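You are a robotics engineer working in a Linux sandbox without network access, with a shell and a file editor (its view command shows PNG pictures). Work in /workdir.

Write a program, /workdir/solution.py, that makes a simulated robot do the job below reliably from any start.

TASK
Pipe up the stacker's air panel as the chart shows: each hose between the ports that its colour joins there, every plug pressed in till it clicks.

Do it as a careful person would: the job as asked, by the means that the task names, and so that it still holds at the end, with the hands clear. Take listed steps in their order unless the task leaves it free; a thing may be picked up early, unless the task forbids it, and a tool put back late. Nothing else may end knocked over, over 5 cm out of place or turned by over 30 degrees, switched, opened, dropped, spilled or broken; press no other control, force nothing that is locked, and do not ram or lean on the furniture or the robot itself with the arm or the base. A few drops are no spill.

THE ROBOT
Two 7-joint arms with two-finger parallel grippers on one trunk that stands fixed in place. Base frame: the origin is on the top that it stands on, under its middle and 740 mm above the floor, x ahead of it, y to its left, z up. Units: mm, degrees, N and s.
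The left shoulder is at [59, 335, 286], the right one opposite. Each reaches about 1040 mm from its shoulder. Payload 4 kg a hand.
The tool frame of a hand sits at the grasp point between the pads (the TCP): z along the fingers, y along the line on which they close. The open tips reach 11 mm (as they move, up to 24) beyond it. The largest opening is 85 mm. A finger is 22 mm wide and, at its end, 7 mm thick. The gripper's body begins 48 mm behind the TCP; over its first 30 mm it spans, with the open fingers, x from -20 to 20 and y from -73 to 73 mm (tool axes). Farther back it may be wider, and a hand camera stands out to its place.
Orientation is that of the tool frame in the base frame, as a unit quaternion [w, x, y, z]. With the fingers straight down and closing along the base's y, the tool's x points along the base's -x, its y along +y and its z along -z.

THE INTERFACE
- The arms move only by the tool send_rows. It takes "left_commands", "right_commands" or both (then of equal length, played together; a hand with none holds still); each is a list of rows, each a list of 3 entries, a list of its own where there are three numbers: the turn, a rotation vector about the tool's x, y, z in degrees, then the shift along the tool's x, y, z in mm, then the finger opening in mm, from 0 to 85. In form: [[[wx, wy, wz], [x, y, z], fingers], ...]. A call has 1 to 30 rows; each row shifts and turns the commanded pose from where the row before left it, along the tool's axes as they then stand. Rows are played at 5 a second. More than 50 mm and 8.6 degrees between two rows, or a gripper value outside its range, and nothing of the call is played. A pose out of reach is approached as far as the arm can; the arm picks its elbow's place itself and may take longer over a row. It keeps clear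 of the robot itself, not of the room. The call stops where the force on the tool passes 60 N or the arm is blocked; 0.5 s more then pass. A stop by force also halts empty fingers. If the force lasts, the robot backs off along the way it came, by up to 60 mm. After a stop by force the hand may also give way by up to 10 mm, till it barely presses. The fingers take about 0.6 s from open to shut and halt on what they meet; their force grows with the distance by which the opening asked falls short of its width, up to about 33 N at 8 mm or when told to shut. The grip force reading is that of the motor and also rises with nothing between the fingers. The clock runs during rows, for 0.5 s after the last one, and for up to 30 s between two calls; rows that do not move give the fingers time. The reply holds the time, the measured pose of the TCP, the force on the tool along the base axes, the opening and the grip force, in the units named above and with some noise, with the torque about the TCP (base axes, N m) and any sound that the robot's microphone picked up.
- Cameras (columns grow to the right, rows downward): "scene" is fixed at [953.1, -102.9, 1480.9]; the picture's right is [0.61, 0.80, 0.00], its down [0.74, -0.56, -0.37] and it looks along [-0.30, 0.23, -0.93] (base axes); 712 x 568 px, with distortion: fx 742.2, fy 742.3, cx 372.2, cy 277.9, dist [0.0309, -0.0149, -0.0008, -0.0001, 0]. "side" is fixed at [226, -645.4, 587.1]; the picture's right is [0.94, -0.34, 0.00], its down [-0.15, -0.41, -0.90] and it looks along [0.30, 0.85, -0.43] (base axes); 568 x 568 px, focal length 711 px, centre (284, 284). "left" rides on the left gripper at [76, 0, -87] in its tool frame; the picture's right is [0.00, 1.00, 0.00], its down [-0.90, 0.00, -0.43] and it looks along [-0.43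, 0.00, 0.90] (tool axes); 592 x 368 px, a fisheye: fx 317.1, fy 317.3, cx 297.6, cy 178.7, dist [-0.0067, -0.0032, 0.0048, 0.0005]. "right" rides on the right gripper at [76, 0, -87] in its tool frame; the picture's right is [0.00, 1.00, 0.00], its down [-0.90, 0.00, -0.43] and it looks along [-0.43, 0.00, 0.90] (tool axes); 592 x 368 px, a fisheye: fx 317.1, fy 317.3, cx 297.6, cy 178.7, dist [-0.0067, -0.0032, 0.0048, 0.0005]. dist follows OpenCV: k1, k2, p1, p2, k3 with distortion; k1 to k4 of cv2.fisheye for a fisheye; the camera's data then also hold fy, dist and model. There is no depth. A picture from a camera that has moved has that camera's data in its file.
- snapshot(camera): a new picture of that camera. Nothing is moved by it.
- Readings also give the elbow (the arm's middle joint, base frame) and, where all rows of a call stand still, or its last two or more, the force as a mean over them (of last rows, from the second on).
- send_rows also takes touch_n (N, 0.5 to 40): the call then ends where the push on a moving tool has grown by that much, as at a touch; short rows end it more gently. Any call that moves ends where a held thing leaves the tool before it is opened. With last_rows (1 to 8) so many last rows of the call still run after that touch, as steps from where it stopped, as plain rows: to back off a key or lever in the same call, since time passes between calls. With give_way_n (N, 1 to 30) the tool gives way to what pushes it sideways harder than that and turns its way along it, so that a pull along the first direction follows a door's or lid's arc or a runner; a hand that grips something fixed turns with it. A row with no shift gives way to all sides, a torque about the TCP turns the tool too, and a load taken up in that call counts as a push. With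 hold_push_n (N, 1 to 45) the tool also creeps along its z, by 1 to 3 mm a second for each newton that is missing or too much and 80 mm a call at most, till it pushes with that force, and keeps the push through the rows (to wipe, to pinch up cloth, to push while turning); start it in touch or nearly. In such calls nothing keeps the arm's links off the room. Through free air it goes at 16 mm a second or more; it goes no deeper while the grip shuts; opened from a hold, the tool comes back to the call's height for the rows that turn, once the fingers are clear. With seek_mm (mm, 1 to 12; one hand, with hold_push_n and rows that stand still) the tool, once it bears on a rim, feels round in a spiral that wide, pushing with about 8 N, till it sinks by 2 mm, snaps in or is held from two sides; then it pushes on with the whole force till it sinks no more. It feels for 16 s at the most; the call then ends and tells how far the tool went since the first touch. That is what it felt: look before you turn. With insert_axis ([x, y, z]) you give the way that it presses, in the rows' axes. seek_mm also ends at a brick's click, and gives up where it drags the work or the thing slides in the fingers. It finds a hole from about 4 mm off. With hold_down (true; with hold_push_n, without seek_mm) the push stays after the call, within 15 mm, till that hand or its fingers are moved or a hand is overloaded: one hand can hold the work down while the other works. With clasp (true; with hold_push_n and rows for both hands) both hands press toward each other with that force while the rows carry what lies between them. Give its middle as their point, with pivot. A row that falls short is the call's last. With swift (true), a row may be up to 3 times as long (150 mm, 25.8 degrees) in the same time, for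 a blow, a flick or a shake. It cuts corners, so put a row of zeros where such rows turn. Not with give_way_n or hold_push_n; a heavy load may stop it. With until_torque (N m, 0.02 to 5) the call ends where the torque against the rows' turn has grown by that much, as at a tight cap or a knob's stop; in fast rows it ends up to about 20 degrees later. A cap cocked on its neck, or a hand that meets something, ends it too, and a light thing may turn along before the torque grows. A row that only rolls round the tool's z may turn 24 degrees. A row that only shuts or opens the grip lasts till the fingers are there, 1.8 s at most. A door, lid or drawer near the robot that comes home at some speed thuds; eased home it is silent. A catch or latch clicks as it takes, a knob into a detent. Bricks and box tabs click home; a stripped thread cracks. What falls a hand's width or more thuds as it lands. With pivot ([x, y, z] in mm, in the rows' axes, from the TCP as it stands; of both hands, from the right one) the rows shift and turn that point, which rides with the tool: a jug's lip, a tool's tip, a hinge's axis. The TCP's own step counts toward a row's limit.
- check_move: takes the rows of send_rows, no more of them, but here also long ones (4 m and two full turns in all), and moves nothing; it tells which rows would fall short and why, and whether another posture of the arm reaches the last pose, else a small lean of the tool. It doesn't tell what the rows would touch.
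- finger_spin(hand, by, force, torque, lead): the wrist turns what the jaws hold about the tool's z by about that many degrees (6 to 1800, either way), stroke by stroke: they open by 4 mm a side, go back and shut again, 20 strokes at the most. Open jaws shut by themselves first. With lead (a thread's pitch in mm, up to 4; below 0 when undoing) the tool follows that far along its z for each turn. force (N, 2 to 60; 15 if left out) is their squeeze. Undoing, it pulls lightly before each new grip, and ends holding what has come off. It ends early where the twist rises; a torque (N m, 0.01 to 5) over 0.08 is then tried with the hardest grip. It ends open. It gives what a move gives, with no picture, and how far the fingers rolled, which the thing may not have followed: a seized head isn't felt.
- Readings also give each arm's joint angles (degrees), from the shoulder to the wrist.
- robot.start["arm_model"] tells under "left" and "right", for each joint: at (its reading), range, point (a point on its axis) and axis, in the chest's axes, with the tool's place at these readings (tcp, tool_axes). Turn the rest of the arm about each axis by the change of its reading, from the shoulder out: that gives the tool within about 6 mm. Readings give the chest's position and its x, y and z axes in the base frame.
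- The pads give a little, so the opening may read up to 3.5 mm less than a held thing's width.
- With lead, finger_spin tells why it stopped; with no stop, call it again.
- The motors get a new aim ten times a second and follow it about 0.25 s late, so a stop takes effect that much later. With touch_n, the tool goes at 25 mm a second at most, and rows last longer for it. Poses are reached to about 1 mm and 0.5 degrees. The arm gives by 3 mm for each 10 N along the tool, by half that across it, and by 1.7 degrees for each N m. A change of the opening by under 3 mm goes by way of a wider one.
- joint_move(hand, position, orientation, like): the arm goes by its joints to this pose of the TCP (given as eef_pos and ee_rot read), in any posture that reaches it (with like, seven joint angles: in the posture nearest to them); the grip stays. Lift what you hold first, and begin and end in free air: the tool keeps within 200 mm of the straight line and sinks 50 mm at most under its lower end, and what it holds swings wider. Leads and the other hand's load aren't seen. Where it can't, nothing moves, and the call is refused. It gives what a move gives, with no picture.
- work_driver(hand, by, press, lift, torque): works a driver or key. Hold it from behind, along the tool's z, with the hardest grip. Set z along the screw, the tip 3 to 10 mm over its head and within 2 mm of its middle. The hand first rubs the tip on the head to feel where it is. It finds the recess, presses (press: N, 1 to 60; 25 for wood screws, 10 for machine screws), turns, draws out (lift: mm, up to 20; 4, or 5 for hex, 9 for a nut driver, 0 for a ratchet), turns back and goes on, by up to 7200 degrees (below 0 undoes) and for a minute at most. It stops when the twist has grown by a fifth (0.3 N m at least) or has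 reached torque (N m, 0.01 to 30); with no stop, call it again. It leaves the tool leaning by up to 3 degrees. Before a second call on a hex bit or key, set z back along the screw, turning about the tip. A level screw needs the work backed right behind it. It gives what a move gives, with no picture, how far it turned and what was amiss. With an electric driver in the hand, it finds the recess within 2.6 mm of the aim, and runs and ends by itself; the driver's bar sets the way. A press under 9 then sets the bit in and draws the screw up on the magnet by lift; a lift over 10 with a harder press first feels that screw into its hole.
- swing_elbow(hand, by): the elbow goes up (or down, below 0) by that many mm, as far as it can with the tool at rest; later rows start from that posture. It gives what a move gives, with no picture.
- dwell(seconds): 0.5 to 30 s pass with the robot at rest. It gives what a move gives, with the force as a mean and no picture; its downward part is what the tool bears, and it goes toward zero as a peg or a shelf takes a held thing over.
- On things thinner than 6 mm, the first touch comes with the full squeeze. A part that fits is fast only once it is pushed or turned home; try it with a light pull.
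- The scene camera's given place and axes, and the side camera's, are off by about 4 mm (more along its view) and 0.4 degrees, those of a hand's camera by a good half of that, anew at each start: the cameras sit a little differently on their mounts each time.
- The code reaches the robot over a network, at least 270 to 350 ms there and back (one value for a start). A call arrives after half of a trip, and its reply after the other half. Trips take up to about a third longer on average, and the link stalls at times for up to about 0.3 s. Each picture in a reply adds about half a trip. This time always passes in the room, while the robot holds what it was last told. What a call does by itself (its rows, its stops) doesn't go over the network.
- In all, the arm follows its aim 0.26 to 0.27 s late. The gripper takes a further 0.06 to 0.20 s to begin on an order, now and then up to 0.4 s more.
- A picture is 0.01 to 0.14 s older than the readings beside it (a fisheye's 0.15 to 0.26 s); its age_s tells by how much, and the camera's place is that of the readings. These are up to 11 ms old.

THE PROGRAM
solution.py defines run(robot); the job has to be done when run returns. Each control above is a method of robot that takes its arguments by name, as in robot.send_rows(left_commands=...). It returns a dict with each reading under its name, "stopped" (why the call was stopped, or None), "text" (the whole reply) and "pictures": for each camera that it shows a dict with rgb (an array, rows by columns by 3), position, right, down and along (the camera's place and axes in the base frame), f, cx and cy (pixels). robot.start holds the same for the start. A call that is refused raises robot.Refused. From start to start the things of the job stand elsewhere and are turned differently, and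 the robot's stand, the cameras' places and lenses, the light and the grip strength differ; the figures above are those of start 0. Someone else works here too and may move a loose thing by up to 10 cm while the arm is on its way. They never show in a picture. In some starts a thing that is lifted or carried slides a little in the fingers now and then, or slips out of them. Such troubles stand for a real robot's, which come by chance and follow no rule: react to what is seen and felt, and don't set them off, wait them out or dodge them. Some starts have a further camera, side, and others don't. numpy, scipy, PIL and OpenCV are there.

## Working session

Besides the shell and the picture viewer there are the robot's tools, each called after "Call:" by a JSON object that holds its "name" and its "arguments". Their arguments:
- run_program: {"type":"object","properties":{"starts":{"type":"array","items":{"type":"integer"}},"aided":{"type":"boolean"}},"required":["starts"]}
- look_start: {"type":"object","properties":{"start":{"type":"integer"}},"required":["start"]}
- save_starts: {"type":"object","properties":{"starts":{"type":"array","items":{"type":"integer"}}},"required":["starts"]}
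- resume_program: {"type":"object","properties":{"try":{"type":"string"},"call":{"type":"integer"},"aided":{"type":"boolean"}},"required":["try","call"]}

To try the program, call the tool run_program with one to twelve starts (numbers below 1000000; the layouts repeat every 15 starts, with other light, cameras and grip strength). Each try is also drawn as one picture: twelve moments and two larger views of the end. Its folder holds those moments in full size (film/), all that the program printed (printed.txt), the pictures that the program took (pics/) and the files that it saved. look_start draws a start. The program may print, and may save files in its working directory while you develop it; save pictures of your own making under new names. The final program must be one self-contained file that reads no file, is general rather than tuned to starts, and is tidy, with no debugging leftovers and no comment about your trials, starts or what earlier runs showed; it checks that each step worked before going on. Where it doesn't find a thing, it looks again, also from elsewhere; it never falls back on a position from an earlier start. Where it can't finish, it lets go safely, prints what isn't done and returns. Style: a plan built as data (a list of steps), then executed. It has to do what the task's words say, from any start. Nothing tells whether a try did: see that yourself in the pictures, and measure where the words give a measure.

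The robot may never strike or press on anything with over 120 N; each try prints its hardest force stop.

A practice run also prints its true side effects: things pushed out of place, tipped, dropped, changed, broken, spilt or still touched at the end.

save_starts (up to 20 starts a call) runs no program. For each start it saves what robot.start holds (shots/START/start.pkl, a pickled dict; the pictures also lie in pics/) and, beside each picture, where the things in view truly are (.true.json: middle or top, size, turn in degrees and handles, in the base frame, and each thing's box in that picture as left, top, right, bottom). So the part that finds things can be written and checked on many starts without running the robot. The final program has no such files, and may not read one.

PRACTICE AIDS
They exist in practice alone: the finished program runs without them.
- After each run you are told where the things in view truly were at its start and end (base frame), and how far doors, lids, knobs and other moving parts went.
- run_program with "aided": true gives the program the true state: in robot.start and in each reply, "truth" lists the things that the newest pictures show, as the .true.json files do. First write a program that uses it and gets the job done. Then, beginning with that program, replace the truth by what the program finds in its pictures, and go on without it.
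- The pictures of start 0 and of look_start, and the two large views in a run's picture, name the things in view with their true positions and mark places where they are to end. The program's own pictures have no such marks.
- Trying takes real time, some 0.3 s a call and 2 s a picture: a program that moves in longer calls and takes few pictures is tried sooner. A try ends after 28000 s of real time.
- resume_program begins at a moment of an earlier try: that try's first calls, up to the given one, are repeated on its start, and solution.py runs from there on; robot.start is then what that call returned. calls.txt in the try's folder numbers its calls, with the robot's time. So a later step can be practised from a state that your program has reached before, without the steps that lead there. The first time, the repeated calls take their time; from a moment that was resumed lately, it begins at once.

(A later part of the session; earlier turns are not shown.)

Call:
{"name": "run_program", "arguments": {"starts": [90,92,93,95,96,97,98,100,101,103,104,119], "aided": true}}

```text
start 90: the program ran to its end; ended at 1197 s after 370 calls; force stops 0; side effects: none; picture: runs/017_start90/film.png
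truly, at the start (base frame, mm): blue air hose middle [358.0, 30.0, 4.0]; blue hose plug middle [466.0, 79.0, 8.0], turned 126.0 degrees; blue hose plug middle [438.0, 117.0, 8.0], turned 126.0 degrees; green air hose middle [306.0, 76.0, 9.0]; green hose plug middle [396.0, 157.0, 8.0], turned 145.0 degrees; green hose plug middle [335.0, 192.0, 9.0], turned 152.0 degrees; yellow air hose middle [275.0, 169.0, 4.0]; yellow hose plug middle [329.0, 275.0, 8.0], turned 166.0 degrees; yellow hose plug middle [278.0, 288.0, 8.0], turned 164.0 degrees; red air hose middle [853.0, 561.0, 4.0]; red hose plug middle [798.0, 456.0, 8.0], turned 141.0 degrees; red hose plug middle [761.0, 486.0, 8.0], turned 141.0 degrees; black air hose middle [778.0, 703.0, 4.0]; black hose plug middle [762.0, 585.0, 8.0], turned 161.0 degrees; black hose plug middle [717.0, 601.0, 8.0], turned 161.0 degrees; hose chart middle [289.0, 521.0, 133.0], turned 47.0 degrees
truly, at the end (base frame, mm): blue air hose middle [533.0, 274.0, 180.0]; blue hose plug middle [502.0, 234.0, 73.0], turned -18.0 degrees; blue hose plug middle [558.0, 291.0, 59.0], turned 30.0 degrees; green air hose middle [541.0, 374.0, 175.0]; green hose plug middle [470.0, 414.0, 69.0], turned -91.0 degrees; green hose plug middle [590.0, 323.0, 60.0], turned 4.0 degrees; yellow air hose middle [514.0, 395.0, 147.0]; yellow hose plug middle [406.0, 351.0, 69.0], turned -12.0 degrees; yellow hose plug middle [622.0, 354.0, 59.0], turned -13.0 degrees; red air hose middle [618.0, 456.0, 171.0]; red hose plug middle [583.0, 527.0, 69.0], turned -167.0 degrees; red hose plug middle [653.0, 386.0, 59.0], turned -157.0 degrees; black air hose middle [603.0, 433.0, 172.0]; black hose plug middle [685.0, 418.0, 59.0], turned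 68.0 degrees; black hose plug middle [519.0, 464.0, 69.0], turned -156.0 degrees; hose chart middle [289.0, 521.0, 133.0], turned 47.0 degrees
#370 All hoses are in.
real 2749 s, cpu 439 s

start 92: the program ran to its end; ended at 974 s after 308 calls; force stops 0; side effects: none; picture: runs/017_start92/film.png
truly, at the start (base frame, mm): blue air hose middle [387.0, 98.0, 4.0]; blue hose plug middle [385.0, 217.0, 8.0], turned -167.0 degrees; blue hose plug middle [338.0, 206.0, 8.0], turned -167.0 degrees; green air hose middle [220.0, 138.0, 4.0]; green hose plug middle [278.0, 241.0, 8.0], turned 163.0 degrees; green hose plug middle [232.0, 256.0, 8.0], turned 163.0 degrees; yellow air hose middle [100.0, 115.0, 4.0]; yellow hose plug middle [135.0, 229.0, 8.0], turned 175.0 degrees; yellow hose plug middle [87.0, 233.0, 8.0], turned 175.0 degrees; red air hose middle [271.0, 857.0, 4.0]; red hose plug middle [317.0, 748.0, 8.0], turned -169.0 degrees; red hose plug middle [269.0, 738.0, 8.0], turned -169.0 degrees; black air hose middle [120.0, 868.0, 4.0]; black hose plug middle [166.0, 760.0, 8.0], turned -168.0 degrees; black hose plug middle [119.0, 750.0, 8.0], turned -168.0 degrees; decaf pod middle [260.0, -200.0, 22.0], turned 103.0 degrees
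truly, at the end (base frame, mm): blue air hose middle [291.0, 417.0, 179.0]; blue hose plug middle [290.0, 450.0, 59.0], turned -122.0 degrees; blue hose plug middle [290.0, 370.0, 73.0], turned 152.0 degrees; green air hose middle [218.0, 481.0, 175.0]; green hose plug middle [290.0, 495.0, 59.0], turned 167.0 degrees; green hose plug middle [140.0, 475.0, 69.0], turned 151.0 degrees; yellow air hose middle [202.0, 475.0, 163.0]; yellow hose plug middle [140.0, 385.0, 69.0], turned 61.0 degrees; yellow hose plug middle [290.0, 540.0, 59.0], turned 151.0 degrees; red air hose middle [216.0, 599.0, 174.0]; red hose plug middle [140.0, 635.0, 69.0], turned 26.0 degrees; red hose plug middle [290.0, 585.0, 59.0], turned -65.0 degrees; black air hose middle [218.0, 574.0, 170.0]; black hose plug middle [140.0, 545.0, 69.0], turned 11.0 degrees; black hose plug middle [290.0, 630.0, 59.0], turned -94.0 degrees; teal taster box front wall middle [385.0, -530.0, 2.0], turned to 0.0 degrees (shut 90.0, open 0.0)
truly, parts that move: teal taster box front wall turns from 90 (shut) to 0 (open) degrees: 0 at the start, 0 to 0 on the way, 0 at the end; stapler arm turns from 0 (shut) to 9 (open) degrees: -0 at the start, -0 to -0 on the way, -0 at the end
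#75 fit the yellow hose: no free way for the left arm
#94 fit the yellow hose: the right arm can't get there
#308 All hoses are in.
real 2189 s, cpu 325 s

start 93: the program ran to its end; ended at 1142 s after 344 calls; force stops 0; side effects: none; picture: runs/017_start93/film.png
truly, at the start (base frame, mm): blue air hose middle [338.0, 191.0, 4.0]; blue hose plug middle [418.0, 274.0, 8.0], turned 142.0 degrees; blue hose plug middle [380.0, 304.0, 8.0], turned 142.0 degrees; green air hose middle [243.0, 114.0, 4.0]; green hose plug middle [301.0, 216.0, 8.0], turned 162.0 degrees; green hose plug middle [256.0, 231.0, 8.0], turned 162.0 degrees; yellow air hose middle [86.0, 153.0, 4.0]; yellow hose plug middle [168.0, 239.0, 8.0], turned 148.0 degrees; yellow hose plug middle [127.0, 264.0, 8.0], turned 148.0 degrees; red air hose middle [430.0, 872.0, 4.0]; red hose plug middle [420.0, 754.0, 8.0], turned 164.0 degrees; red hose plug middle [374.0, 768.0, 8.0], turned 164.0 degrees; black air hose middle [124.0, 895.0, 4.0]; black hose plug middle [177.0, 790.0, 8.0], turned -165.0 degrees; black hose plug middle [131.0, 777.0, 8.0], turned -165.0 degrees; decaf pod middle [260.0, -200.0, 22.0], turned 103.0 degrees
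truly, at the end (base frame, mm): blue air hose middle [278.0, 417.0, 179.0]; blue hose plug middle [290.0, 371.0, 73.0], turned 13.0 degrees; blue hose plug middle [291.0, 450.0, 59.0], turned 36.0 degrees; green air hose middle [218.0, 483.0, 175.0]; green hose plug middle [290.0, 495.0, 59.0], turned 179.0 degrees; green hose plug middle [140.0, 475.0, 69.0], turned 148.0 degrees; yellow air hose middle [201.0, 475.0, 162.0]; yellow hose plug middle [140.0, 385.0, 69.0], turned 60.0 degrees; yellow hose plug middle [290.0, 540.0, 59.0], turned 153.0 degrees; red air hose middle [217.0, 600.0, 173.0]; red hose plug middle [140.0, 635.0, 69.0], turned 45.0 degrees; red hose plug middle [290.0, 585.0, 59.0], turned 12.0 degrees; black air hose middle [219.0, 577.0, 171.0]; black hose plug middle [140.0, 545.0, 69.0], turned 12.0 degrees; black hose plug middle [290.0, 630.0, 59.0], turned -76.0 degrees; teal taster box front wall middle [385.0, -530.0, 2.0], turned to 0.0 degrees (shut 90.0, open 0.0)
truly, parts that move: teal taster box front wall turns from 90 (shut) to 0 (open) degrees: 0 at the start, 0 to 0 on the way, 0 at the end
#344 All hoses are in.
real 2475 s, cpu 396 s

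start 95: the program crashed; ended at 2166 s after 574 calls; force stops 0; side effects: none; picture: runs/017_start95/film.png
truly, at the start (base frame, mm): blue air hose middle [369.0, 13.0, 6.0]; blue hose plug middle [488.0, 15.0, 8.0], turned 103.0 degrees; blue hose plug middle [472.0, 75.0, 8.0], turned 109.0 degrees; green air hose middle [351.0, 29.0, 10.0]; green hose plug middle [413.0, 124.0, 8.0], turned -39.0 degrees; green hose plug middle [383.0, 136.0, 9.0], turned -10.0 degrees; yellow air hose middle [260.0, 173.0, 4.0]; yellow hose plug middle [363.0, 231.0, 8.0], turned 131.0 degrees; yellow hose plug middle [332.0, 267.0, 8.0], turned 131.0 degrees; red air hose middle [923.0, 550.0, 4.0]; red hose plug middle [845.0, 461.0, 8.0], turned 127.0 degrees; red hose plug middle [816.0, 499.0, 8.0], turned 128.0 degrees; black air hose middle [842.0, 623.0, 4.0]; black hose plug middle [779.0, 523.0, 8.0], turned 136.0 degrees; black hose plug middle [744.0, 556.0, 8.0], turned 136.0 degrees; hose chart middle [349.0, 615.0, 133.0], turned 48.0 degrees
truly, at the end (base frame, mm): blue air hose middle [456.0, 291.0, 29.0]; blue hose plug middle [572.0, 303.0, 33.0], turned -87.0 degrees; blue hose plug middle [571.0, 291.0, 16.0], turned -88.0 degrees; green air hose middle [565.0, 348.0, 89.0]; green hose plug middle [626.0, 287.0, 59.0], turned -169.0 degrees; green hose plug middle [529.0, 244.0, 19.0], turned 161.0 degrees; yellow air hose middle [550.0, 320.0, 168.0]; yellow hose plug middle [442.0, 315.0, 69.0], turned -16.0 degrees; yellow hose plug middle [657.0, 319.0, 59.0], turned -47.0 degrees; red air hose middle [562.0, 494.0, 161.0]; red hose plug middle [618.0, 492.0, 70.0], turned -171.0 degrees; red hose plug middle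 [564.0, 489.0, 32.0], turned -176.0 degrees; black air hose middle [732.0, 680.0, 8.0]; black hose plug middle [835.0, 723.0, 10.0], turned 126.0 degrees; black hose plug middle [844.0, 702.0, 9.0], turned 92.0 degrees; hose chart middle [349.0, 615.0, 133.0], turned 48.0 degrees
truly, parts that move: stapler arm turns from 0 (shut) to 9 (open) degrees: -0 at the start, -0 to -0 on the way, -0 at the end
^^^^^^^
  File "solution.py", line 2881, in execute
    step.action(*step.arguments)
    ~~~~~~~~~~~^^^^^^^^^^^^^^^^^
  File "solution.py", line 2966, in g
    r=f(self,*a,**k)
  File "solution.py", line 2818, in fit
    self.seat_second(hose) if plugs == 2 else self.stand_aside(hose)
    ~~~~~~~~~~~~~~~~^^^^^^
  File "solution.py", line 2784, in seat_second
    self.take(self.prepare(hose, self.planner.second_plug, self.planner.shifting))
              ~~~~~~~~~~~~^^^^^^^^^^^^^^^^^^^^^^^^^^^^^^^^^^^^^^^^^^^^^^^^^^^^^^^
  File "solution.py", line 2764, in prepare
    self.scout.locate(hose)
    ~~~~~~~~~~~~~~~~~^^^^^^
  File "solution.py", line 2484, in locate
    return self.follow(hose)
           ~~~~~~~~~~~^^^^^^
  File "solution.py", line 2509, in follow
    self.look_anew(hose.curve().mean(0), [340, 400], [40, 60, 80], self.views[-3:])
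    ~~~~~~~~~~~~~~^^^^^^^^^^^^^^^^^^^^^^^^^^^^^^^^^^^^^^^^^^^^^^^^^^^^^^^^^^^^^^^^^
  File "solution.py", line 2295, in look_anew
    return self.look_at(target, distances, elevations, rate=rate)
           ~~~~~~~~~~~~^^^^^^^^^^^^^^^^^^^^^^^^^^^^^^^^^^^^^^^^^^
  File "solution.py", line 2281, in look_at
    self.pilot.aim(self.hand, target, *sides, **rate)
    ~~~~~~~~~~~~~~^^^^^^^^^^^^^^^^^^^^^^^^^^^^^^^^^^^
  File "solution.py", line 1637, in aim
    self.stand_at(hand, tools, 0.0 if rate is None else rate(tools))
    ~~~~~~~~~~~~~^^^^^^^^^^^^^^^^^^^^^^^^^^^^^^^^^^^^^^^^^^^^^^^^^^^
  File "solution.py", line 1628, in stand_at
    self.travel(hand, q[keep], costs[keep] + 40 * soft + 6 * shortfall(hard, 60) + BLOCKED * (hard < 22))
    ~~~~~~~~~~~^^^^^^^^^^^^^^^^^^^^^^^^^^^^^^^^^^^^^^^^^^^^^^^^^^^^^^^^^^^^^^^^^^^^^^^^^^^^^^^^^^^^^^^^^^
  File "solution.py", line 1577, in travel
    if all(self._leg(hand, q) for q in stops) and self._leg(hand, end, goals and goals[i]):
       ~~~^^^^^^^^^^^^^^^^^^^^^^^^^^^^^^^^^^^
  File "solution.py", line 1577, in <genexpr>
    if all(self._leg(hand, q) for q in stops) and self._leg(hand, end, goals and goals[i]):
           ~~~~~~~~~^^^^^^^^^
  File "solution.py", line 1585, in _leg
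    return self.rig.swing(hand, q, goal)
           ~~~~~~~~~~~~~~^^^^^^^^^^^^^^^
  File "solution.py", line 1419, in swing
    stopped = self.call("joint_move", hand=hand, position=goal.p.tolist(), orientation=[w, x, y, z], like=q.tolist())
  File "solution.py", line 2922, in _c
    if t-_T0>3900: raise TimeoutError('dev limit')
                   ^^^^^^^^^^^^^^^^^^^^^^^^^^^^^^^
TimeoutError: dev limit

start 96: the program ran to its end; ended at 1343 s after 384 calls; force stops 0; side effects: none; picture: runs/017_start96/film.png
truly, at the start (base frame, mm): blue air hose middle [418.0, 4.0, 4.0]; blue hose plug middle [526.0, 51.0, 8.0], turned 125.0 degrees; blue hose plug middle [499.0, 90.0, 8.0], turned 125.0 degrees; green air hose middle [328.0, 28.0, 4.0]; green hose plug middle [421.0, 100.0, 8.0], turned 139.0 degrees; green hose plug middle [385.0, 131.0, 8.0], turned 139.0 degrees; yellow air hose middle [306.0, 148.0, 4.0]; yellow hose plug middle [397.0, 224.0, 8.0], turned 142.0 degrees; yellow hose plug middle [359.0, 254.0, 8.0], turned 142.0 degrees; red air hose middle [887.0, 544.0, 4.0]; red hose plug middle [806.0, 457.0, 8.0], turned 125.0 degrees; red hose plug middle [778.0, 496.0, 8.0], turned 125.0 degrees; black air hose middle [810.0, 649.0, 4.0]; black hose plug middle [750.0, 548.0, 8.0], turned 138.0 degrees; black hose plug middle [714.0, 580.0, 8.0], turned 138.0 degrees; hose chart middle [463.0, 622.0, 133.0], turned 42.0 degrees
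truly, at the end (base frame, mm): blue air hose middle [574.0, 231.0, 180.0]; blue hose plug middle [594.0, 255.0, 59.0], turned -76.0 degrees; blue hose plug middle [537.0, 199.0, 73.0], turned -118.0 degrees; green air hose middle [576.0, 337.0, 175.0]; green hose plug middle [506.0, 379.0, 69.0], turned -85.0 degrees; green hose plug middle [625.0, 288.0, 59.0], turned 10.0 degrees; yellow air hose middle [551.0, 323.0, 168.0]; yellow hose plug middle [442.0, 315.0, 69.0], turned -7.0 degrees; yellow hose plug middle [657.0, 319.0, 60.0], turned -5.0 degrees; red air hose middle [655.0, 417.0, 174.0]; red hose plug middle [618.0, 492.0, 69.0], turned -14.0 degrees; red hose plug middle [690.0, 351.0, 59.0], turned -40.0 degrees; black air hose middle [643.0, 398.0, 171.0]; black hose plug middle [721.0, 383.0, 59.0], turned 75.0 degrees; black hose plug middle [555.0, 429.0, 69.0], turned 177.0 degrees; hose chart middle [463.0, 622.0, 133.0], turned 42.0 degrees
#101 fit the red hose: the fingers met something on their way to the red plug
#111 fit the red hose: the fingers met something on their way to the red plug
#384 All hoses are in.
real 2913 s, cpu 495 s

start 97: the program ran to its end; ended at 1319 s after 400 calls; force stops 0; side effects: none; picture: runs/017_start97/film.png
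truly, at the start (base frame, mm): blue air hose middle [414.0, -24.0, 4.0]; blue hose plug middle [527.0, 9.0, 8.0], turned 118.0 degrees; blue hose plug middle [505.0, 52.0, 8.0], turned 118.0 degrees; green air hose middle [263.0, 53.0, 4.0]; green hose plug middle [376.0, 88.0, 8.0], turned 119.0 degrees; green hose plug middle [353.0, 130.0, 8.0], turned 119.0 degrees; yellow air hose middle [216.0, 195.0, 4.0]; yellow hose plug middle [294.0, 284.0, 8.0], turned 151.0 degrees; yellow hose plug middle [252.0, 307.0, 8.0], turned 150.0 degrees; red air hose middle [920.0, 495.0, 4.0]; red hose plug middle [864.0, 391.0, 8.0], turned 140.0 degrees; red hose plug middle [827.0, 422.0, 8.0], turned 140.0 degrees; black air hose middle [782.0, 621.0, 4.0]; black hose plug middle [690.0, 546.0, 8.0], turned 118.0 degrees; black hose plug middle [668.0, 588.0, 8.0], turned 118.0 degrees; hose chart middle [404.0, 581.0, 133.0], turned 43.0 degrees
truly, at the end (base frame, mm): blue air hose middle [533.0, 205.0, 179.0]; blue hose plug middle [502.0, 163.0, 73.0], turned -44.0 degrees; blue hose plug middle [558.0, 220.0, 59.0], turned 8.0 degrees; green air hose middle [539.0, 303.0, 175.0]; green hose plug middle [470.0, 344.0, 70.0], turned -63.0 degrees; green hose plug middle [590.0, 252.0, 59.0], turned 13.0 degrees; yellow air hose middle [503.0, 333.0, 98.0]; yellow hose plug middle [406.0, 280.0, 69.0], turned -12.0 degrees; yellow hose plug middle [621.0, 284.0, 59.0], turned -36.0 degrees; red air hose middle [614.0, 384.0, 172.0]; red hose plug middle [583.0, 457.0, 69.0], turned -147.0 degrees; red hose plug middle [653.0, 315.0, 59.0], turned -134.0 degrees; black air hose middle [609.0, 371.0, 173.0]; black hose plug middle [686.0, 347.0, 59.0], turned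 115.0 degrees; black hose plug middle [519.0, 393.0, 70.0], turned -102.0 degrees; hose chart middle [404.0, 581.0, 133.0], turned 43.0 degrees
#137 fit the red hose: the fingers met something on their way to the red plug
#400 All hoses are in.
real 2825 s, cpu 443 s

start 98: the program ran to its end; ended at 1270 s after 361 calls; force stops 0; side effects: none; picture: runs/017_start98/film.png
truly, at the start (base frame, mm): blue air hose middle [402.0, -1.0, 4.0]; blue hose plug middle [515.0, 36.0, 8.0], turned 120.0 degrees; blue hose plug middle [491.0, 78.0, 8.0], turned 120.0 degrees; green air hose middle [323.0, 112.0, 7.0]; green hose plug middle [442.0, 121.0, 8.0], turned 105.0 degrees; green hose plug middle [426.0, 166.0, 8.0], turned 104.0 degrees; yellow air hose middle [270.0, 176.0, 6.0]; yellow hose plug middle [316.0, 284.0, 8.0], turned 166.0 degrees; yellow hose plug middle [283.0, 291.0, 8.0], turned 162.0 degrees; red air hose middle [946.0, 524.0, 4.0]; red hose plug middle [842.0, 468.0, 8.0], turned 107.0 degrees; red hose plug middle [829.0, 514.0, 8.0], turned 107.0 degrees; black air hose middle [741.0, 691.0, 4.0]; black hose plug middle [702.0, 578.0, 8.0], turned 149.0 degrees; black hose plug middle [661.0, 603.0, 8.0], turned 150.0 degrees; hose chart middle [433.0, 626.0, 133.0], turned 51.0 degrees
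truly, at the end (base frame, mm): blue air hose middle [574.0, 232.0, 180.0]; blue hose plug middle [594.0, 256.0, 59.0], turned -79.0 degrees; blue hose plug middle [537.0, 199.0, 73.0], turned -119.0 degrees; green air hose middle [565.0, 338.0, 175.0]; green hose plug middle [505.0, 379.0, 69.0], turned -9.0 degrees; green hose plug middle [624.0, 287.0, 60.0], turned 8.0 degrees; yellow air hose middle [553.0, 319.0, 168.0]; yellow hose plug middle [442.0, 315.0, 69.0], turned -22.0 degrees; yellow hose plug middle [657.0, 319.0, 59.0], turned -2.0 degrees; red air hose middle [649.0, 410.0, 172.0]; red hose plug middle [618.0, 492.0, 69.0], turned -170.0 degrees; red hose plug middle [689.0, 351.0, 59.0], turned -69.0 degrees; black air hose middle [643.0, 409.0, 171.0]; black hose plug middle [555.0, 429.0, 69.0], turned 50.0 degrees; black hose plug middle [720.0, 383.0, 59.0], turned 95.0 degrees; hose chart middle [433.0, 626.0, 133.0], turned 51.0 degrees
#194 fit the green hose: the right arm can't get there
#361 All hoses are in.
real 2737 s, cpu 449 s

start 100: the program crashed; ended at 2347 s after 615 calls; force stops 0; side effects: none; picture: runs/017_start100/film.png
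truly, at the start (base frame, mm): blue air hose middle [503.0, -75.0, 3.0]; blue hose plug middle [543.0, 37.0, 8.0], turned 172.0 degrees; blue hose plug middle [495.0, 43.0, 8.0], turned 172.0 degrees; green air hose middle [341.0, 86.0, 4.0]; green hose plug middle [448.0, 137.0, 8.0], turned 127.0 degrees; green hose plug middle [419.0, 175.0, 8.0], turned 127.0 degrees; yellow air hose middle [253.0, 214.0, 4.0]; yellow hose plug middle [327.0, 307.0, 8.0], turned 154.0 degrees; yellow hose plug middle [284.0, 328.0, 8.0], turned 153.0 degrees; red air hose middle [854.0, 577.0, 4.0]; red hose plug middle [847.0, 459.0, 8.0], turned 165.0 degrees; red hose plug middle [800.0, 472.0, 8.0], turned 165.0 degrees; black air hose middle [756.0, 694.0, 4.0]; black hose plug middle [734.0, 578.0, 8.0], turned 158.0 degrees; black hose plug middle [690.0, 596.0, 8.0], turned 158.0 degrees; hose chart middle [393.0, 594.0, 133.0], turned 51.0 degrees
truly, at the end (base frame, mm): blue air hose middle [327.0, 113.0, 22.0]; blue hose plug middle [361.0, 208.0, 8.0], turned -58.0 degrees; blue hose plug middle [405.0, 187.0, 11.0], turned -23.0 degrees; green air hose middle [603.0, 292.0, 141.0]; green hose plug middle [661.0, 276.0, 28.0], turned 28.0 degrees; green hose plug middle [626.0, 287.0, 59.0], turned 22.0 degrees; yellow air hose middle [584.0, 320.0, 152.0]; yellow hose plug middle [600.0, 291.0, 51.0], turned -54.0 degrees; yellow hose plug middle [657.0, 319.0, 61.0], turned -30.0 degrees; red air hose middle [658.0, 419.0, 173.0]; red hose plug middle [618.0, 492.0, 69.0], turned -168.0 degrees; red hose plug middle [689.0, 351.0, 59.0], turned -67.0 degrees; black air hose middle [640.0, 398.0, 173.0]; black hose plug middle [720.0, 382.0, 60.0], turned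 88.0 degrees; black hose plug middle [555.0, 429.0, 70.0], turned -160.0 degrees; hose chart middle [393.0, 594.0, 133.0], turned 51.0 degrees
truly, parts that move: stapler arm turns from 0 (shut) to 9 (open) degrees: -0 at the start, -0 to -0 on the way, -0 at the end
s the tool got
#515 fit the green hose: the fingers closed to 0 mm, not on the green plug
#537 fit the green hose: the green hose isn't where it was
#548 fit the green hose: the green hose isn't where it was
#562 fit the green hose: the fingers met something on their way to the green plug
#585 fit the blue hose: the fingers closed to 0 mm, not on the blue plug
real 3904 s, cpu 869 s
Traceback (most recent call last):
  File "solution.py", line 3003, in run
    try: _run(robot)
         ~~~~^^^^^^^
  File "solution.py", line 2903, in run
    execute(job, [Step(f"fit the {colour} hose", job.fit, (colour, plugs), tries=6) for colour, plugs in turns]
    ~~~~~~~^^^^^^^^^^^^^^^^^^^^^^^^^^^^^^^^^^^^^^^^^^^^^^^^^^^^^^^^^^^^^^^^^^^^^^^^^^^^^^^^^^^^^^^^^^^^^^^^^^^^
  File "solution.py", line 2881, in execute
    step.action(*step.arguments)
    ~~~~~~~~~~~^^^^^^^^^^^^^^^^^
  File "solution.py", line 2966, in g
    r=f(self,*a,**k)
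  File "solution.py", line 2816, in fit
    self.seat_first(hose)
    ~~~~~~~~~~~~~~~^^^^^^
  File "solution.py", line 2778, in seat_first
    self.take(self.prepare(hose, self.planner.first_plug, self.planner.staging))
    ~~~~~~~~~^^^^^^^^^^^^^^^^^^^^^^^^^^^^^^^^^^^^^^^^^^^^^^^^^^^^^^^^^^^^^^^^^^^
  File "solution.py", line 2577, in take
    self.pilot.travel(hand, *option.stands)
    ~~~~~~~~~~~~~~~~~^^^^^^^^^^^^^^^^^^^^^^
  File "solution.py", line 1577, in travel
    if all(self._leg(hand, q) for q in stops) and self._leg(hand, end, goals and goals[i]):
       ~~~^^^^^^^^^^^^^^^^^^^^^^^^^^^^^^^^^^^
  File "solution.py", line 1577, in <genexpr>
    if all(self._leg(hand, q) for q in stops) and self._leg(hand, end, goals and goals[i]):
           ~~~~~~~~~^^^^^^^^^
  File "solution.py", line 1585, in _leg
    return self.rig.swing(hand, q, goal)
           ~~~~~~~~~~~~~~^^^^^^^^^^^^^^^
  File "solution.py", line 1419, in swing
    stopped = self.call("joint_move", hand=hand, position=goal.p.tolist(), orientation=[w, x, y, z], like=q.tolist())
  File "solution.py", line 2922, in _c
    if t-_T0>3900: raise TimeoutError('dev limit')
                   ^^^^^^^^^^^^^^^^^^^^^^^^^^^^^^^
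TimeoutError: dev limit

start 101: the program crashed; ended at 2205 s after 607 calls; force stops 1, the hardest at 65 N; side effects: none; picture: runs/017_start101/film.png
truly, at the start (base frame, mm): blue air hose middle [379.0, 30.0, 4.0]; blue hose plug middle [496.0, 43.0, 8.0], turned 108.0 degrees; blue hose plug middle [482.0, 89.0, 8.0], turned 108.0 degrees; green air hose middle [327.0, 54.0, 8.0]; green hose plug middle [416.0, 120.0, 10.0], turned -60.0 degrees; green hose plug middle [400.0, 143.0, 8.0], turned -34.0 degrees; yellow air hose middle [269.0, 177.0, 4.0]; yellow hose plug middle [339.0, 272.0, 8.0], turned 154.0 degrees; yellow hose plug middle [297.0, 293.0, 8.0], turned 156.0 degrees; red air hose middle [841.0, 650.0, 4.0]; red hose plug middle [837.0, 531.0, 8.0], turned 166.0 degrees; red hose plug middle [791.0, 543.0, 8.0], turned 167.0 degrees; black air hose middle [727.0, 713.0, 4.0]; black hose plug middle [652.0, 621.0, 8.0], turned 129.0 degrees; black hose plug middle [622.0, 658.0, 8.0], turned 129.0 degrees; hose chart middle [258.0, 553.0, 133.0], turned 46.0 degrees
truly, at the end (base frame, mm): blue air hose middle [531.0, 274.0, 180.0]; blue hose plug middle [502.0, 234.0, 73.0], turned -47.0 degrees; blue hose plug middle [558.0, 291.0, 60.0], turned 44.0 degrees; green air hose middle [547.0, 284.0, 151.0]; green hose plug middle [590.0, 323.0, 59.0], turned -160.0 degrees; green hose plug middle [573.0, 261.0, 30.0], turned -163.0 degrees; yellow air hose middle [517.0, 359.0, 168.0]; yellow hose plug middle [406.0, 350.0, 69.0], turned -17.0 degrees; yellow hose plug middle [622.0, 354.0, 59.0], turned 0.0 degrees; red air hose middle [636.0, 470.0, 167.0]; red hose plug middle [653.0, 387.0, 60.0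], turned 129.0 degrees; red hose plug middle [583.0, 527.0, 69.0], turned 132.0 degrees; black air hose middle [672.0, 461.0, 158.0]; black hose plug middle [685.0, 418.0, 59.0], turned 80.0 degrees; black hose plug middle [678.0, 463.0, 31.0], turned 93.0 degrees
sured one
#522 fit the green hose: carrying the green plug failed: stopped in row 13 (left hand): the arm was blocked (upper arm on something outside); the commanded pose is now the measured one
#545 fit the green hose: the fingers closed to 0 mm, not on the green plug
real 3980 s, cpu 841 s
Traceback (most recent call last):
  File "solution.py", line 3003, in run
    try: _run(robot)
         ~~~~^^^^^^^
  File "solution.py", line 2903, in run
    execute(job, [Step(f"fit the {colour} hose", job.fit, (colour, plugs), tries=6) for colour, plugs in turns]
    ~~~~~~~^^^^^^^^^^^^^^^^^^^^^^^^^^^^^^^^^^^^^^^^^^^^^^^^^^^^^^^^^^^^^^^^^^^^^^^^^^^^^^^^^^^^^^^^^^^^^^^^^^^^
  File "solution.py", line 2881, in execute
    step.action(*step.arguments)
    ~~~~~~~~~~~^^^^^^^^^^^^^^^^^
  File "solution.py", line 2966, in g
    r=f(self,*a,**k)
  File "solution.py", line 2818, in fit
    self.seat_second(hose) if plugs == 2 else self.stand_aside(hose)
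    ~~~~~~~~~~~~~~~~^^^^^^
  File "solution.py", line 2784, in seat_second
    self.take(self.prepare(hose, self.planner.second_plug, self.planner.shifting))
              ~~~~~~~~~~~~^^^^^^^^^^^^^^^^^^^^^^^^^^^^^^^^^^^^^^^^^^^^^^^^^^^^^^^
  File "solution.py", line 2772, in prepare
    self.shift(move)
    ~~~~~~~~~~^^^^^^
  File "solution.py", line 2754, in shift
    self.take(move)
    ~~~~~~~~~^^^^^^
  File "solution.py", line 2577, in take
    self.pilot.travel(hand, *option.stands)
    ~~~~~~~~~~~~~~~~~^^^^^^^^^^^^^^^^^^^^^^
  File "solution.py", line 1577, in travel
    if all(self._leg(hand, q) for q in stops) and self._leg(hand, end, goals and goals[i]):
                                                  ~~~~~~~~~^^^^^^^^^^^^^^^^^^^^^^^^^^^^^^^
  File "solution.py", line 1585, in _leg
    return self.rig.swing(hand, q, goal)
           ~~~~~~~~~~~~~~^^^^^^^^^^^^^^^
  File "solution.py", line 1419, in swing
    stopped = self.call("joint_move", hand=hand, position=goal.p.tolist(), orientation=[w, x, y, z], like=q.tolist())
  File "solution.py", line 2922, in _c
    if t-_T0>3900: raise TimeoutError('dev limit')
                   ^^^^^^^^^^^^^^^^^^^^^^^^^^^^^^^
TimeoutError: dev limit

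start 103: the program ran to its end; ended at 855 s after 277 calls; force stops 0; side effects: none; picture: runs/017_start103/film.png
truly, at the start (base frame, mm): blue air hose middle [342.0, 108.0, 4.0]; blue hose plug middle [397.0, 213.0, 8.0], turned 164.0 degrees; blue hose plug middle [351.0, 226.0, 8.0], turned 164.0 degrees; green air hose middle [268.0, 147.0, 4.0]; green hose plug middle [301.0, 260.0, 8.0], turned 175.0 degrees; green hose plug middle [254.0, 264.0, 8.0], turned 175.0 degrees; yellow air hose middle [190.0, 122.0, 4.0]; yellow hose plug middle [212.0, 239.0, 8.0], turned -179.0 degrees; yellow hose plug middle [164.0, 238.0, 8.0], turned -179.0 degrees; red air hose middle [395.0, 870.0, 4.0]; red hose plug middle [393.0, 752.0, 8.0], turned 167.0 degrees; red hose plug middle [346.0, 762.0, 8.0], turned 167.0 degrees; black air hose middle [255.0, 861.0, 4.0]; black hose plug middle [239.0, 743.0, 8.0], turned 160.0 degrees; black hose plug middle [193.0, 759.0, 8.0], turned 160.0 degrees; decaf pod middle [260.0, -200.0, 22.0], turned 103.0 degrees
truly, at the end (base frame, mm): blue air hose middle [286.0, 420.0, 180.0]; blue hose plug middle [290.0, 370.0, 73.0], turned 29.0 degrees; blue hose plug middle [290.0, 450.0, 59.0], turned 78.0 degrees; green air hose middle [218.0, 482.0, 175.0]; green hose plug middle [290.0, 495.0, 59.0], turned 179.0 degrees; green hose plug middle [140.0, 475.0, 69.0], turned 165.0 degrees; yellow air hose middle [204.0, 474.0, 163.0]; yellow hose plug middle [141.0, 385.0, 69.0], turned 57.0 degrees; yellow hose plug middle [290.0, 540.0, 59.0], turned 150.0 degrees; red air hose middle [219.0, 603.0, 174.0]; red hose plug middle [140.0, 635.0, 69.0], turned 41.0 degrees; red hose plug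 middle [290.0, 585.0, 59.0], turned 11.0 degrees; black air hose middle [218.0, 576.0, 170.0]; black hose plug middle [140.0, 545.0, 69.0], turned 3.0 degrees; black hose plug middle [290.0, 630.0, 60.0], turned -92.0 degrees; teal taster box front wall middle [385.0, -530.0, 2.0], turned to 0.0 degrees (shut 90.0, open 0.0)
truly, parts that move: teal taster box front wall turns from 90 (shut) to 0 (open) degrees: 0 at the start, 0 to 0 on the way, 0 at the end
#277 All hoses are in.
real 2047 s, cpu 304 s

start 104: the program ran to its end; ended at 1029 s after 305 calls; force stops 0; side effects: none; picture: runs/017_start104/film.png
truly, at the start (base frame, mm): blue air hose middle [309.0, 83.0, 6.0]; blue hose plug middle [312.0, 199.0, 8.0], turned -175.0 degrees; blue hose plug middle [342.0, 187.0, 9.0], turned 151.0 degrees; green air hose middle [268.0, 149.0, 7.0]; green hose plug middle [287.0, 268.0, 8.0], turned -178.0 degrees; green hose plug middle [236.0, 261.0, 8.0], turned -177.0 degrees; yellow air hose middle [206.0, 152.0, 7.0]; yellow hose plug middle [181.0, 264.0, 8.0], turned -156.0 degrees; yellow hose plug middle [149.0, 256.0, 8.0], turned -163.0 degrees; red air hose middle [342.0, 849.0, 4.0]; red hose plug middle [375.0, 736.0, 8.0], turned -175.0 degrees; red hose plug middle [327.0, 732.0, 8.0], turned -175.0 degrees; black air hose middle [256.0, 887.0, 4.0]; black hose plug middle [275.0, 770.0, 8.0], turned 178.0 degrees; black hose plug middle [228.0, 772.0, 8.0], turned 178.0 degrees; hose chart middle [-101.0, 610.0, 133.0], turned 86.0 degrees
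truly, at the end (base frame, mm): blue air hose middle [298.0, 416.0, 180.0]; blue hose plug middle [291.0, 450.0, 59.0], turned -86.0 degrees; blue hose plug middle [290.0, 370.0, 73.0], turned -148.0 degrees; green air hose middle [214.0, 474.0, 171.0]; green hose plug middle [290.0, 495.0, 59.0], turned 35.0 degrees; green hose plug middle [140.0, 475.0, 69.0], turned 170.0 degrees; yellow air hose middle [213.0, 467.0, 168.0]; yellow hose plug middle [141.0, 385.0, 69.0], turned 52.0 degrees; yellow hose plug middle [290.0, 539.0, 59.0], turned 50.0 degrees; red air hose middle [218.0, 603.0, 175.0]; red hose plug middle [140.0, 635.0, 70.0], turned 27.0 degrees; red hose plug middle [290.0, 585.0, 59.0], turned -15.0 degrees; black air hose middle [218.0, 580.0, 172.0]; black hose plug middle [140.0, 545.0, 69.0], turned -5.0 degrees; black hose plug middle [290.0, 630.0, 59.0], turned -37.0 degrees; teal taster box front wall middle [385.0, -530.0, 2.0], turned to 0.0 degrees (shut 90.0, open 0.0)
truly, parts that move: teal taster box front wall turns from 90 (shut) to 0 (open) degrees: 0 at the start, 0 to 0 on the way, 0 at the end; stapler arm turns from 0 (shut) to 9 (open) degrees: -0 at the start, -0 to -0 on the way, -0 at the end
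#305 All hoses are in.
real 2291 s, cpu 333 s

start 119: the program ran to its end; ended at 1666 s after 499 calls; force stops 0; side effects: none; picture: runs/017_start119/film.png
truly, at the start (base frame, mm): blue air hose middle [309.0, 83.0, 6.0]; blue hose plug middle [312.0, 199.0, 8.0], turned -175.0 degrees; blue hose plug middle [342.0, 187.0, 9.0], turned 151.0 degrees; green air hose middle [268.0, 149.0, 7.0]; green hose plug middle [287.0, 268.0, 8.0], turned -178.0 degrees; green hose plug middle [236.0, 261.0, 8.0], turned -177.0 degrees; yellow air hose middle [206.0, 152.0, 7.0]; yellow hose plug middle [181.0, 264.0, 8.0], turned -156.0 degrees; yellow hose plug middle [149.0, 256.0, 8.0], turned -163.0 degrees; red air hose middle [342.0, 849.0, 4.0]; red hose plug middle [375.0, 736.0, 8.0], turned -175.0 degrees; red hose plug middle [327.0, 732.0, 8.0], turned -175.0 degrees; black air hose middle [256.0, 887.0, 4.0]; black hose plug middle [275.0, 770.0, 8.0], turned 178.0 degrees; black hose plug middle [228.0, 772.0, 8.0], turned 178.0 degrees; hose chart middle [-101.0, 610.0, 133.0], turned 86.0 degrees
truly, at the end (base frame, mm): blue air hose middle [296.0, 416.0, 180.0]; blue hose plug middle [290.0, 450.0, 59.0], turned -87.0 degrees; blue hose plug middle [290.0, 370.0, 73.0], turned -147.0 degrees; green air hose middle [219.0, 479.0, 175.0]; green hose plug middle [290.0, 494.0, 60.0], turned -162.0 degrees; green hose plug middle [140.0, 475.0, 69.0], turned 158.0 degrees; yellow air hose middle [206.0, 473.0, 163.0]; yellow hose plug middle [290.0, 539.0, 59.0], turned -30.0 degrees; yellow hose plug middle [140.0, 385.0, 69.0], turned -130.0 degrees; red air hose middle [215.0, 601.0, 175.0]; red hose plug middle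 [140.0, 635.0, 69.0], turned 30.0 degrees; red hose plug middle [289.0, 585.0, 59.0], turned -56.0 degrees; black air hose middle [216.0, 576.0, 171.0]; black hose plug middle [140.0, 545.0, 69.0], turned 18.0 degrees; black hose plug middle [289.0, 630.0, 60.0], turned -72.0 degrees; teal taster box front wall middle [385.0, -530.0, 2.0], turned to 0.0 degrees (shut 90.0, open 0.0)
truly, parts that move: teal taster box front wall turns from 90 (shut) to 0 (open) degrees: 0 at the start, 0 to 0 on the way, 0 at the end; stapler arm turns from 0 (shut) to 9 (open) degrees: -0 at the start, -0 to -0 on the way, -0 at the end
#74 fit the yellow hose: the fingers met something on their way to the yellow plug
#88 fit the yellow hose: the fingers met something on their way to the yellow plug
#101 fit the yellow hose: the fingers met something on their way to the yellow plug
#136 fit the yellow hose: the fingers met something on their way to the yellow plug
#165 fit the yellow hose: the other end of the yellow hose doesn't hang free
#210 fit the yellow hose: the other end of the yellow hose doesn't hang free
#236 fit the blue hose: the fingers met something on their way to the blue plug
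#249 fit the blue hose: the fingers met something on their way to the blue plug
#257 fit the blue hose: the fingers met something on their way to the blue plug
#499 All hoses are in.
real 3383 s, cpu 645 s
```

```bash
cd /workdir/dev; for s in 95 100 101; do echo == $s; grep -n "^!!\|^== \|^order" ../runs/017_start$s/log.txt | cut -c1-200; done; cat lg.py; cat v1.py; cat v6.py
```

```text
== 95
25:order [('black', 1), ('red', 2), ('black', 2), ('yellow', 2), ('green', 2), ('blue', 2)] {'black': ('D', 'red')}
26:== fit black 1
109:== fit red 2
256:!! fit the red hose: no loose red plug can be made out
257:== fit black 2
273:!! fit the black hose: the fingers closed to 0 mm, not on the black plug
277:== fit black 2
312:!! fit the black hose: carrying the black plug failed: it left the fingers
315:== fit black 2
316:== check
391:!! fit the black hose: the fingers met something on their way to the black plug
394:== fit black 2
486:!! fit the black hose: the other end of the black hose doesn't hang free
494:== fit black 2
565:!! fit the black hose: the other end of the black hose doesn't hang free
580:== fit black 2
603:!! fit the black hose: the fingers closed to 6 mm, not on the black plug
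607:== fit yellow 2
686:!! fit the yellow hose: the fingers closed to 0 mm, not on the yellow plug
689:== fit yellow 2
719:== fit green 2
785:!! fit the green hose: something hangs on the green hose
804:== fit green 2
910:!! fit the green hose: the fingers closed to 5 mm, not on the green plug
913:== fit green 2
== 100
22:order [('black', 1), ('red', 2), ('black', 2), ('yellow', 2), ('green', 2), ('blue', 2)] {'black': ('D', 'red')}
23:== fit black 1
108:== fit red 2
232:== fit black 2
266:== fit yellow 2
370:== fit green 2
453:!! fit the green hose: carrying the green plug failed: stopped in row 19 (left hand): the force on the tool changed by as much as was asked; the commanded pose now lies on the row's line, as far a
458:== fit green 2
476:!! fit the green hose: carrying the green plug failed: stopped in row 19 (left hand): the force on the tool changed by as much as was asked; the commanded pose now lies on the row's line, as far a
481:== fit green 2
499:!! fit the green hose: carrying the green plug failed: stopped in row 19 (left hand): the force on the tool changed by as much as was asked; the commanded pose now lies on the row's line, as far a
505:== fit green 2
524:!! fit the green hose: carrying the green plug failed: stopped in row 19 (left hand): the force on the tool changed by as much as was asked; the commanded pose now lies on the row's line, as far a
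530:== fit green 2
548:!! fit the green hose: carrying the green plug failed: stopped in row 19 (left hand): the force on the tool changed by as much as was asked; the commanded pose now lies on the row's line, as far a
555:== fit green 2
569:!! fit the green hose: the fingers closed to 0 mm, not on the green plug
572:== fit blue 2
656:== check
660:== fit green 2
679:!! fit the green hose: the fingers met something on their way to the green plug
697:== fit green 2
778:!! fit the green hose: carrying the green plug failed: stopped in row 11 (left hand): the force on the tool changed by as much as was asked; the commanded pose now lies on the row's line, as far a
783:== fit green 2
784:== check
817:!! fit the green hose: the fingers closed to 0 mm, not on the green plug
820:== fit green 2
821:== check
853:!! fit the green hose: the green hose isn't where it was
854:== fit green 2
871:!! fit the green hose: the green hose isn't where it was
872:== fit green 2
893:!! fit the green hose: the fingers met something on their way to the green plug
896:== check
902:== fit blue 2
927:!! fit the blue hose: the fingers closed to 0 mm, not on the blue plug
930:== fit blue 2
== 101
25:order [('black', 1), ('red', 2), ('black', 2), ('yellow', 2), ('green', 2), ('blue', 2)] {'black': ('D', 'red')}
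26:== fit black 1
131:== fit red 2
167:!! fit the red hose: the left arm was stopped on its way: stopped (left hand): the force on the tool passed its limit at 65 N (the readings are from after the stop); the commanded pose is now the 
168:== fit red 2
328:== fit black 2
372:!! fit the black hose: carrying the black plug failed: stopped in row 26 (left hand): the force on the tool changed by as much as was asked; the commanded pose now lies on the row's line, as far a
382:== fit black 2
408:!! fit the black hose: the fingers met something on their way to the black plug
414:== fit black 2
458:!! fit the black hose: carrying the black plug failed: stopped in row 23 (left hand): the force on the tool changed by as much as was asked; the commanded pose now lies on the row's line, as far a
469:== fit black 2
513:!! fit the black hose: the fingers met something on their way to the black plug
519:== fit black 2
571:!! fit the black hose: carrying the black plug failed: stopped in row 29 (left hand): the force on the tool changed by as much as was asked; the commanded pose now lies on the row's line, as far a
582:== fit black 2
624:!! fit the black hose: carrying the black plug failed: stopped in row 24 (left hand): the force on the tool changed by as much as was asked; the commanded pose now lies on the row's line, as far a
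634:== fit yellow 2
779:== fit green 2
804:!! fit the green hose: the fingers met something on their way to the green plug
809:== fit green 2
892:!! fit the green hose: the other end of the green hose doesn't hang free
911:== fit green 2
994:!! fit the green hose: the other end of the green hose doesn't hang free
1011:== fit green 2
1131:!! fit the green hose: the left arm was stopped on its way: stopped (left hand): the arm was blocked (upper arm on something outside); the commanded pose is now the measured one
1132:== fit green 2
1182:!! fit the green hose: carrying the green plug failed: stopped in row 13 (left hand): the arm was blocked (upper arm on something outside); the commanded pose is now the measured one
1200:== fit green 2
1249:!! fit the green hose: the fingers closed to 0 mm, not on the green plug
1257:== fit blue 2
1400:== check
1413:== fit green 2
import sys,re
run=sys.argv[1]; a,b=int(sys.argv[2]),int(sys.argv[3]); n=0; full=len(sys.argv)>4
for l in open(f'/workdir/runs/{run}/log.txt'):
    m=re.match(r'\s+#(\d+)',l)
    if m: n=int(m.group(1))
    if a<=n<=b:
        l=re.sub(r' t=\d+ cpu \d+ real \d+| cpu \d+|\.0\b','',l.strip())
        l=re.sub(r'the force on the tool changed by as much.*','TOUCH',l); l=re.sub(r'it sank and bears.*','SANK',l)
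        l=re.sub(r'stopped.*: |; the commanded pose.*| \(the readings.*','',l); l=re.sub(r'\(look<|<fit|<execute','',l); l=re.sub(r'\s+',' ',l).replace('[ ','[').replace(' ]',']')
        if not full:
            if l.startswith('route'): continue
            l=re.sub(r' q\[[^]]*\]','',l)
            if ' dq ' in l: l=re.sub(r' F\[[^]]*\]','',l)
        print(l[:230])
# v1.py run:n,n ... : crops round the true loose plugs (circled) of the current colour; add 'f' for full pictures
from t32 import *
ims=[]; full=sys.argv[1]=='f'
for run,ns in [a.split(':') for a in sys.argv[1+full:]]:
    ns=[int(x) for x in ns.split(',')]
    run=sorted(glob.glob(f'/workdir/runs/*_start{run}'))[-1].split('/')[-1]
    for v in load(run,lambda d:d['n'] in ns):
        im=v.raw.copy(); col=v.state['col']; room=room_of(v)
        T=[t for t in v.truth or [] if t['name']==f'{col} hose plug']
        for t in T: cv2.circle(im,tuple(int(x) for x in v.project(np.array(t['centre'],float))),26,(255,0,255),1)
        if v.cam=='scene': im=im[60:428,60:652].copy()
        ims.append(cv2.putText(im,f"{run[-2:]} {v.n} {v.cam}",(4,14),0,.5,(255,0,255),1))
save('m1',cv2.resize(mont(ims,3 if len(ims)<=9 else 4),None,fx=.85,fy=.85,interpolation=cv2.INTER_AREA))
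from t32 import *
ims=[]
for run,ns in [a.split(':') for a in sys.argv[1:]]:
    ns=[int(x) for x in ns.split(',')]
    run=sorted(glob.glob(f'/workdir/runs/*_start{run}'))[-1].split('/')[-1]
    for v in load(run,lambda d:d['n'] in ns):
        im=v.raw.copy()
        if v.cam=='scene':
            room=room_of(v); c=v.project(room.panel.points([-120,50,0])).astype(int); im=cv2.resize(np.pad(im,((200,200),(200,200),(0,0)))[c[1]+200-123:c[1]+200+123,c[0]+200-197:c[0]+200+197],(592,368))
        ims.append(cv2.putText(im,f"{run[-2:]} {v.n} {v.cam}",(4,14),0,.5,(255,0,255),1))
save('m1',cv2.resize(mont(ims,3),None,fx=.9,fy=.9,interpolation=cv2.INTER_AREA))
```

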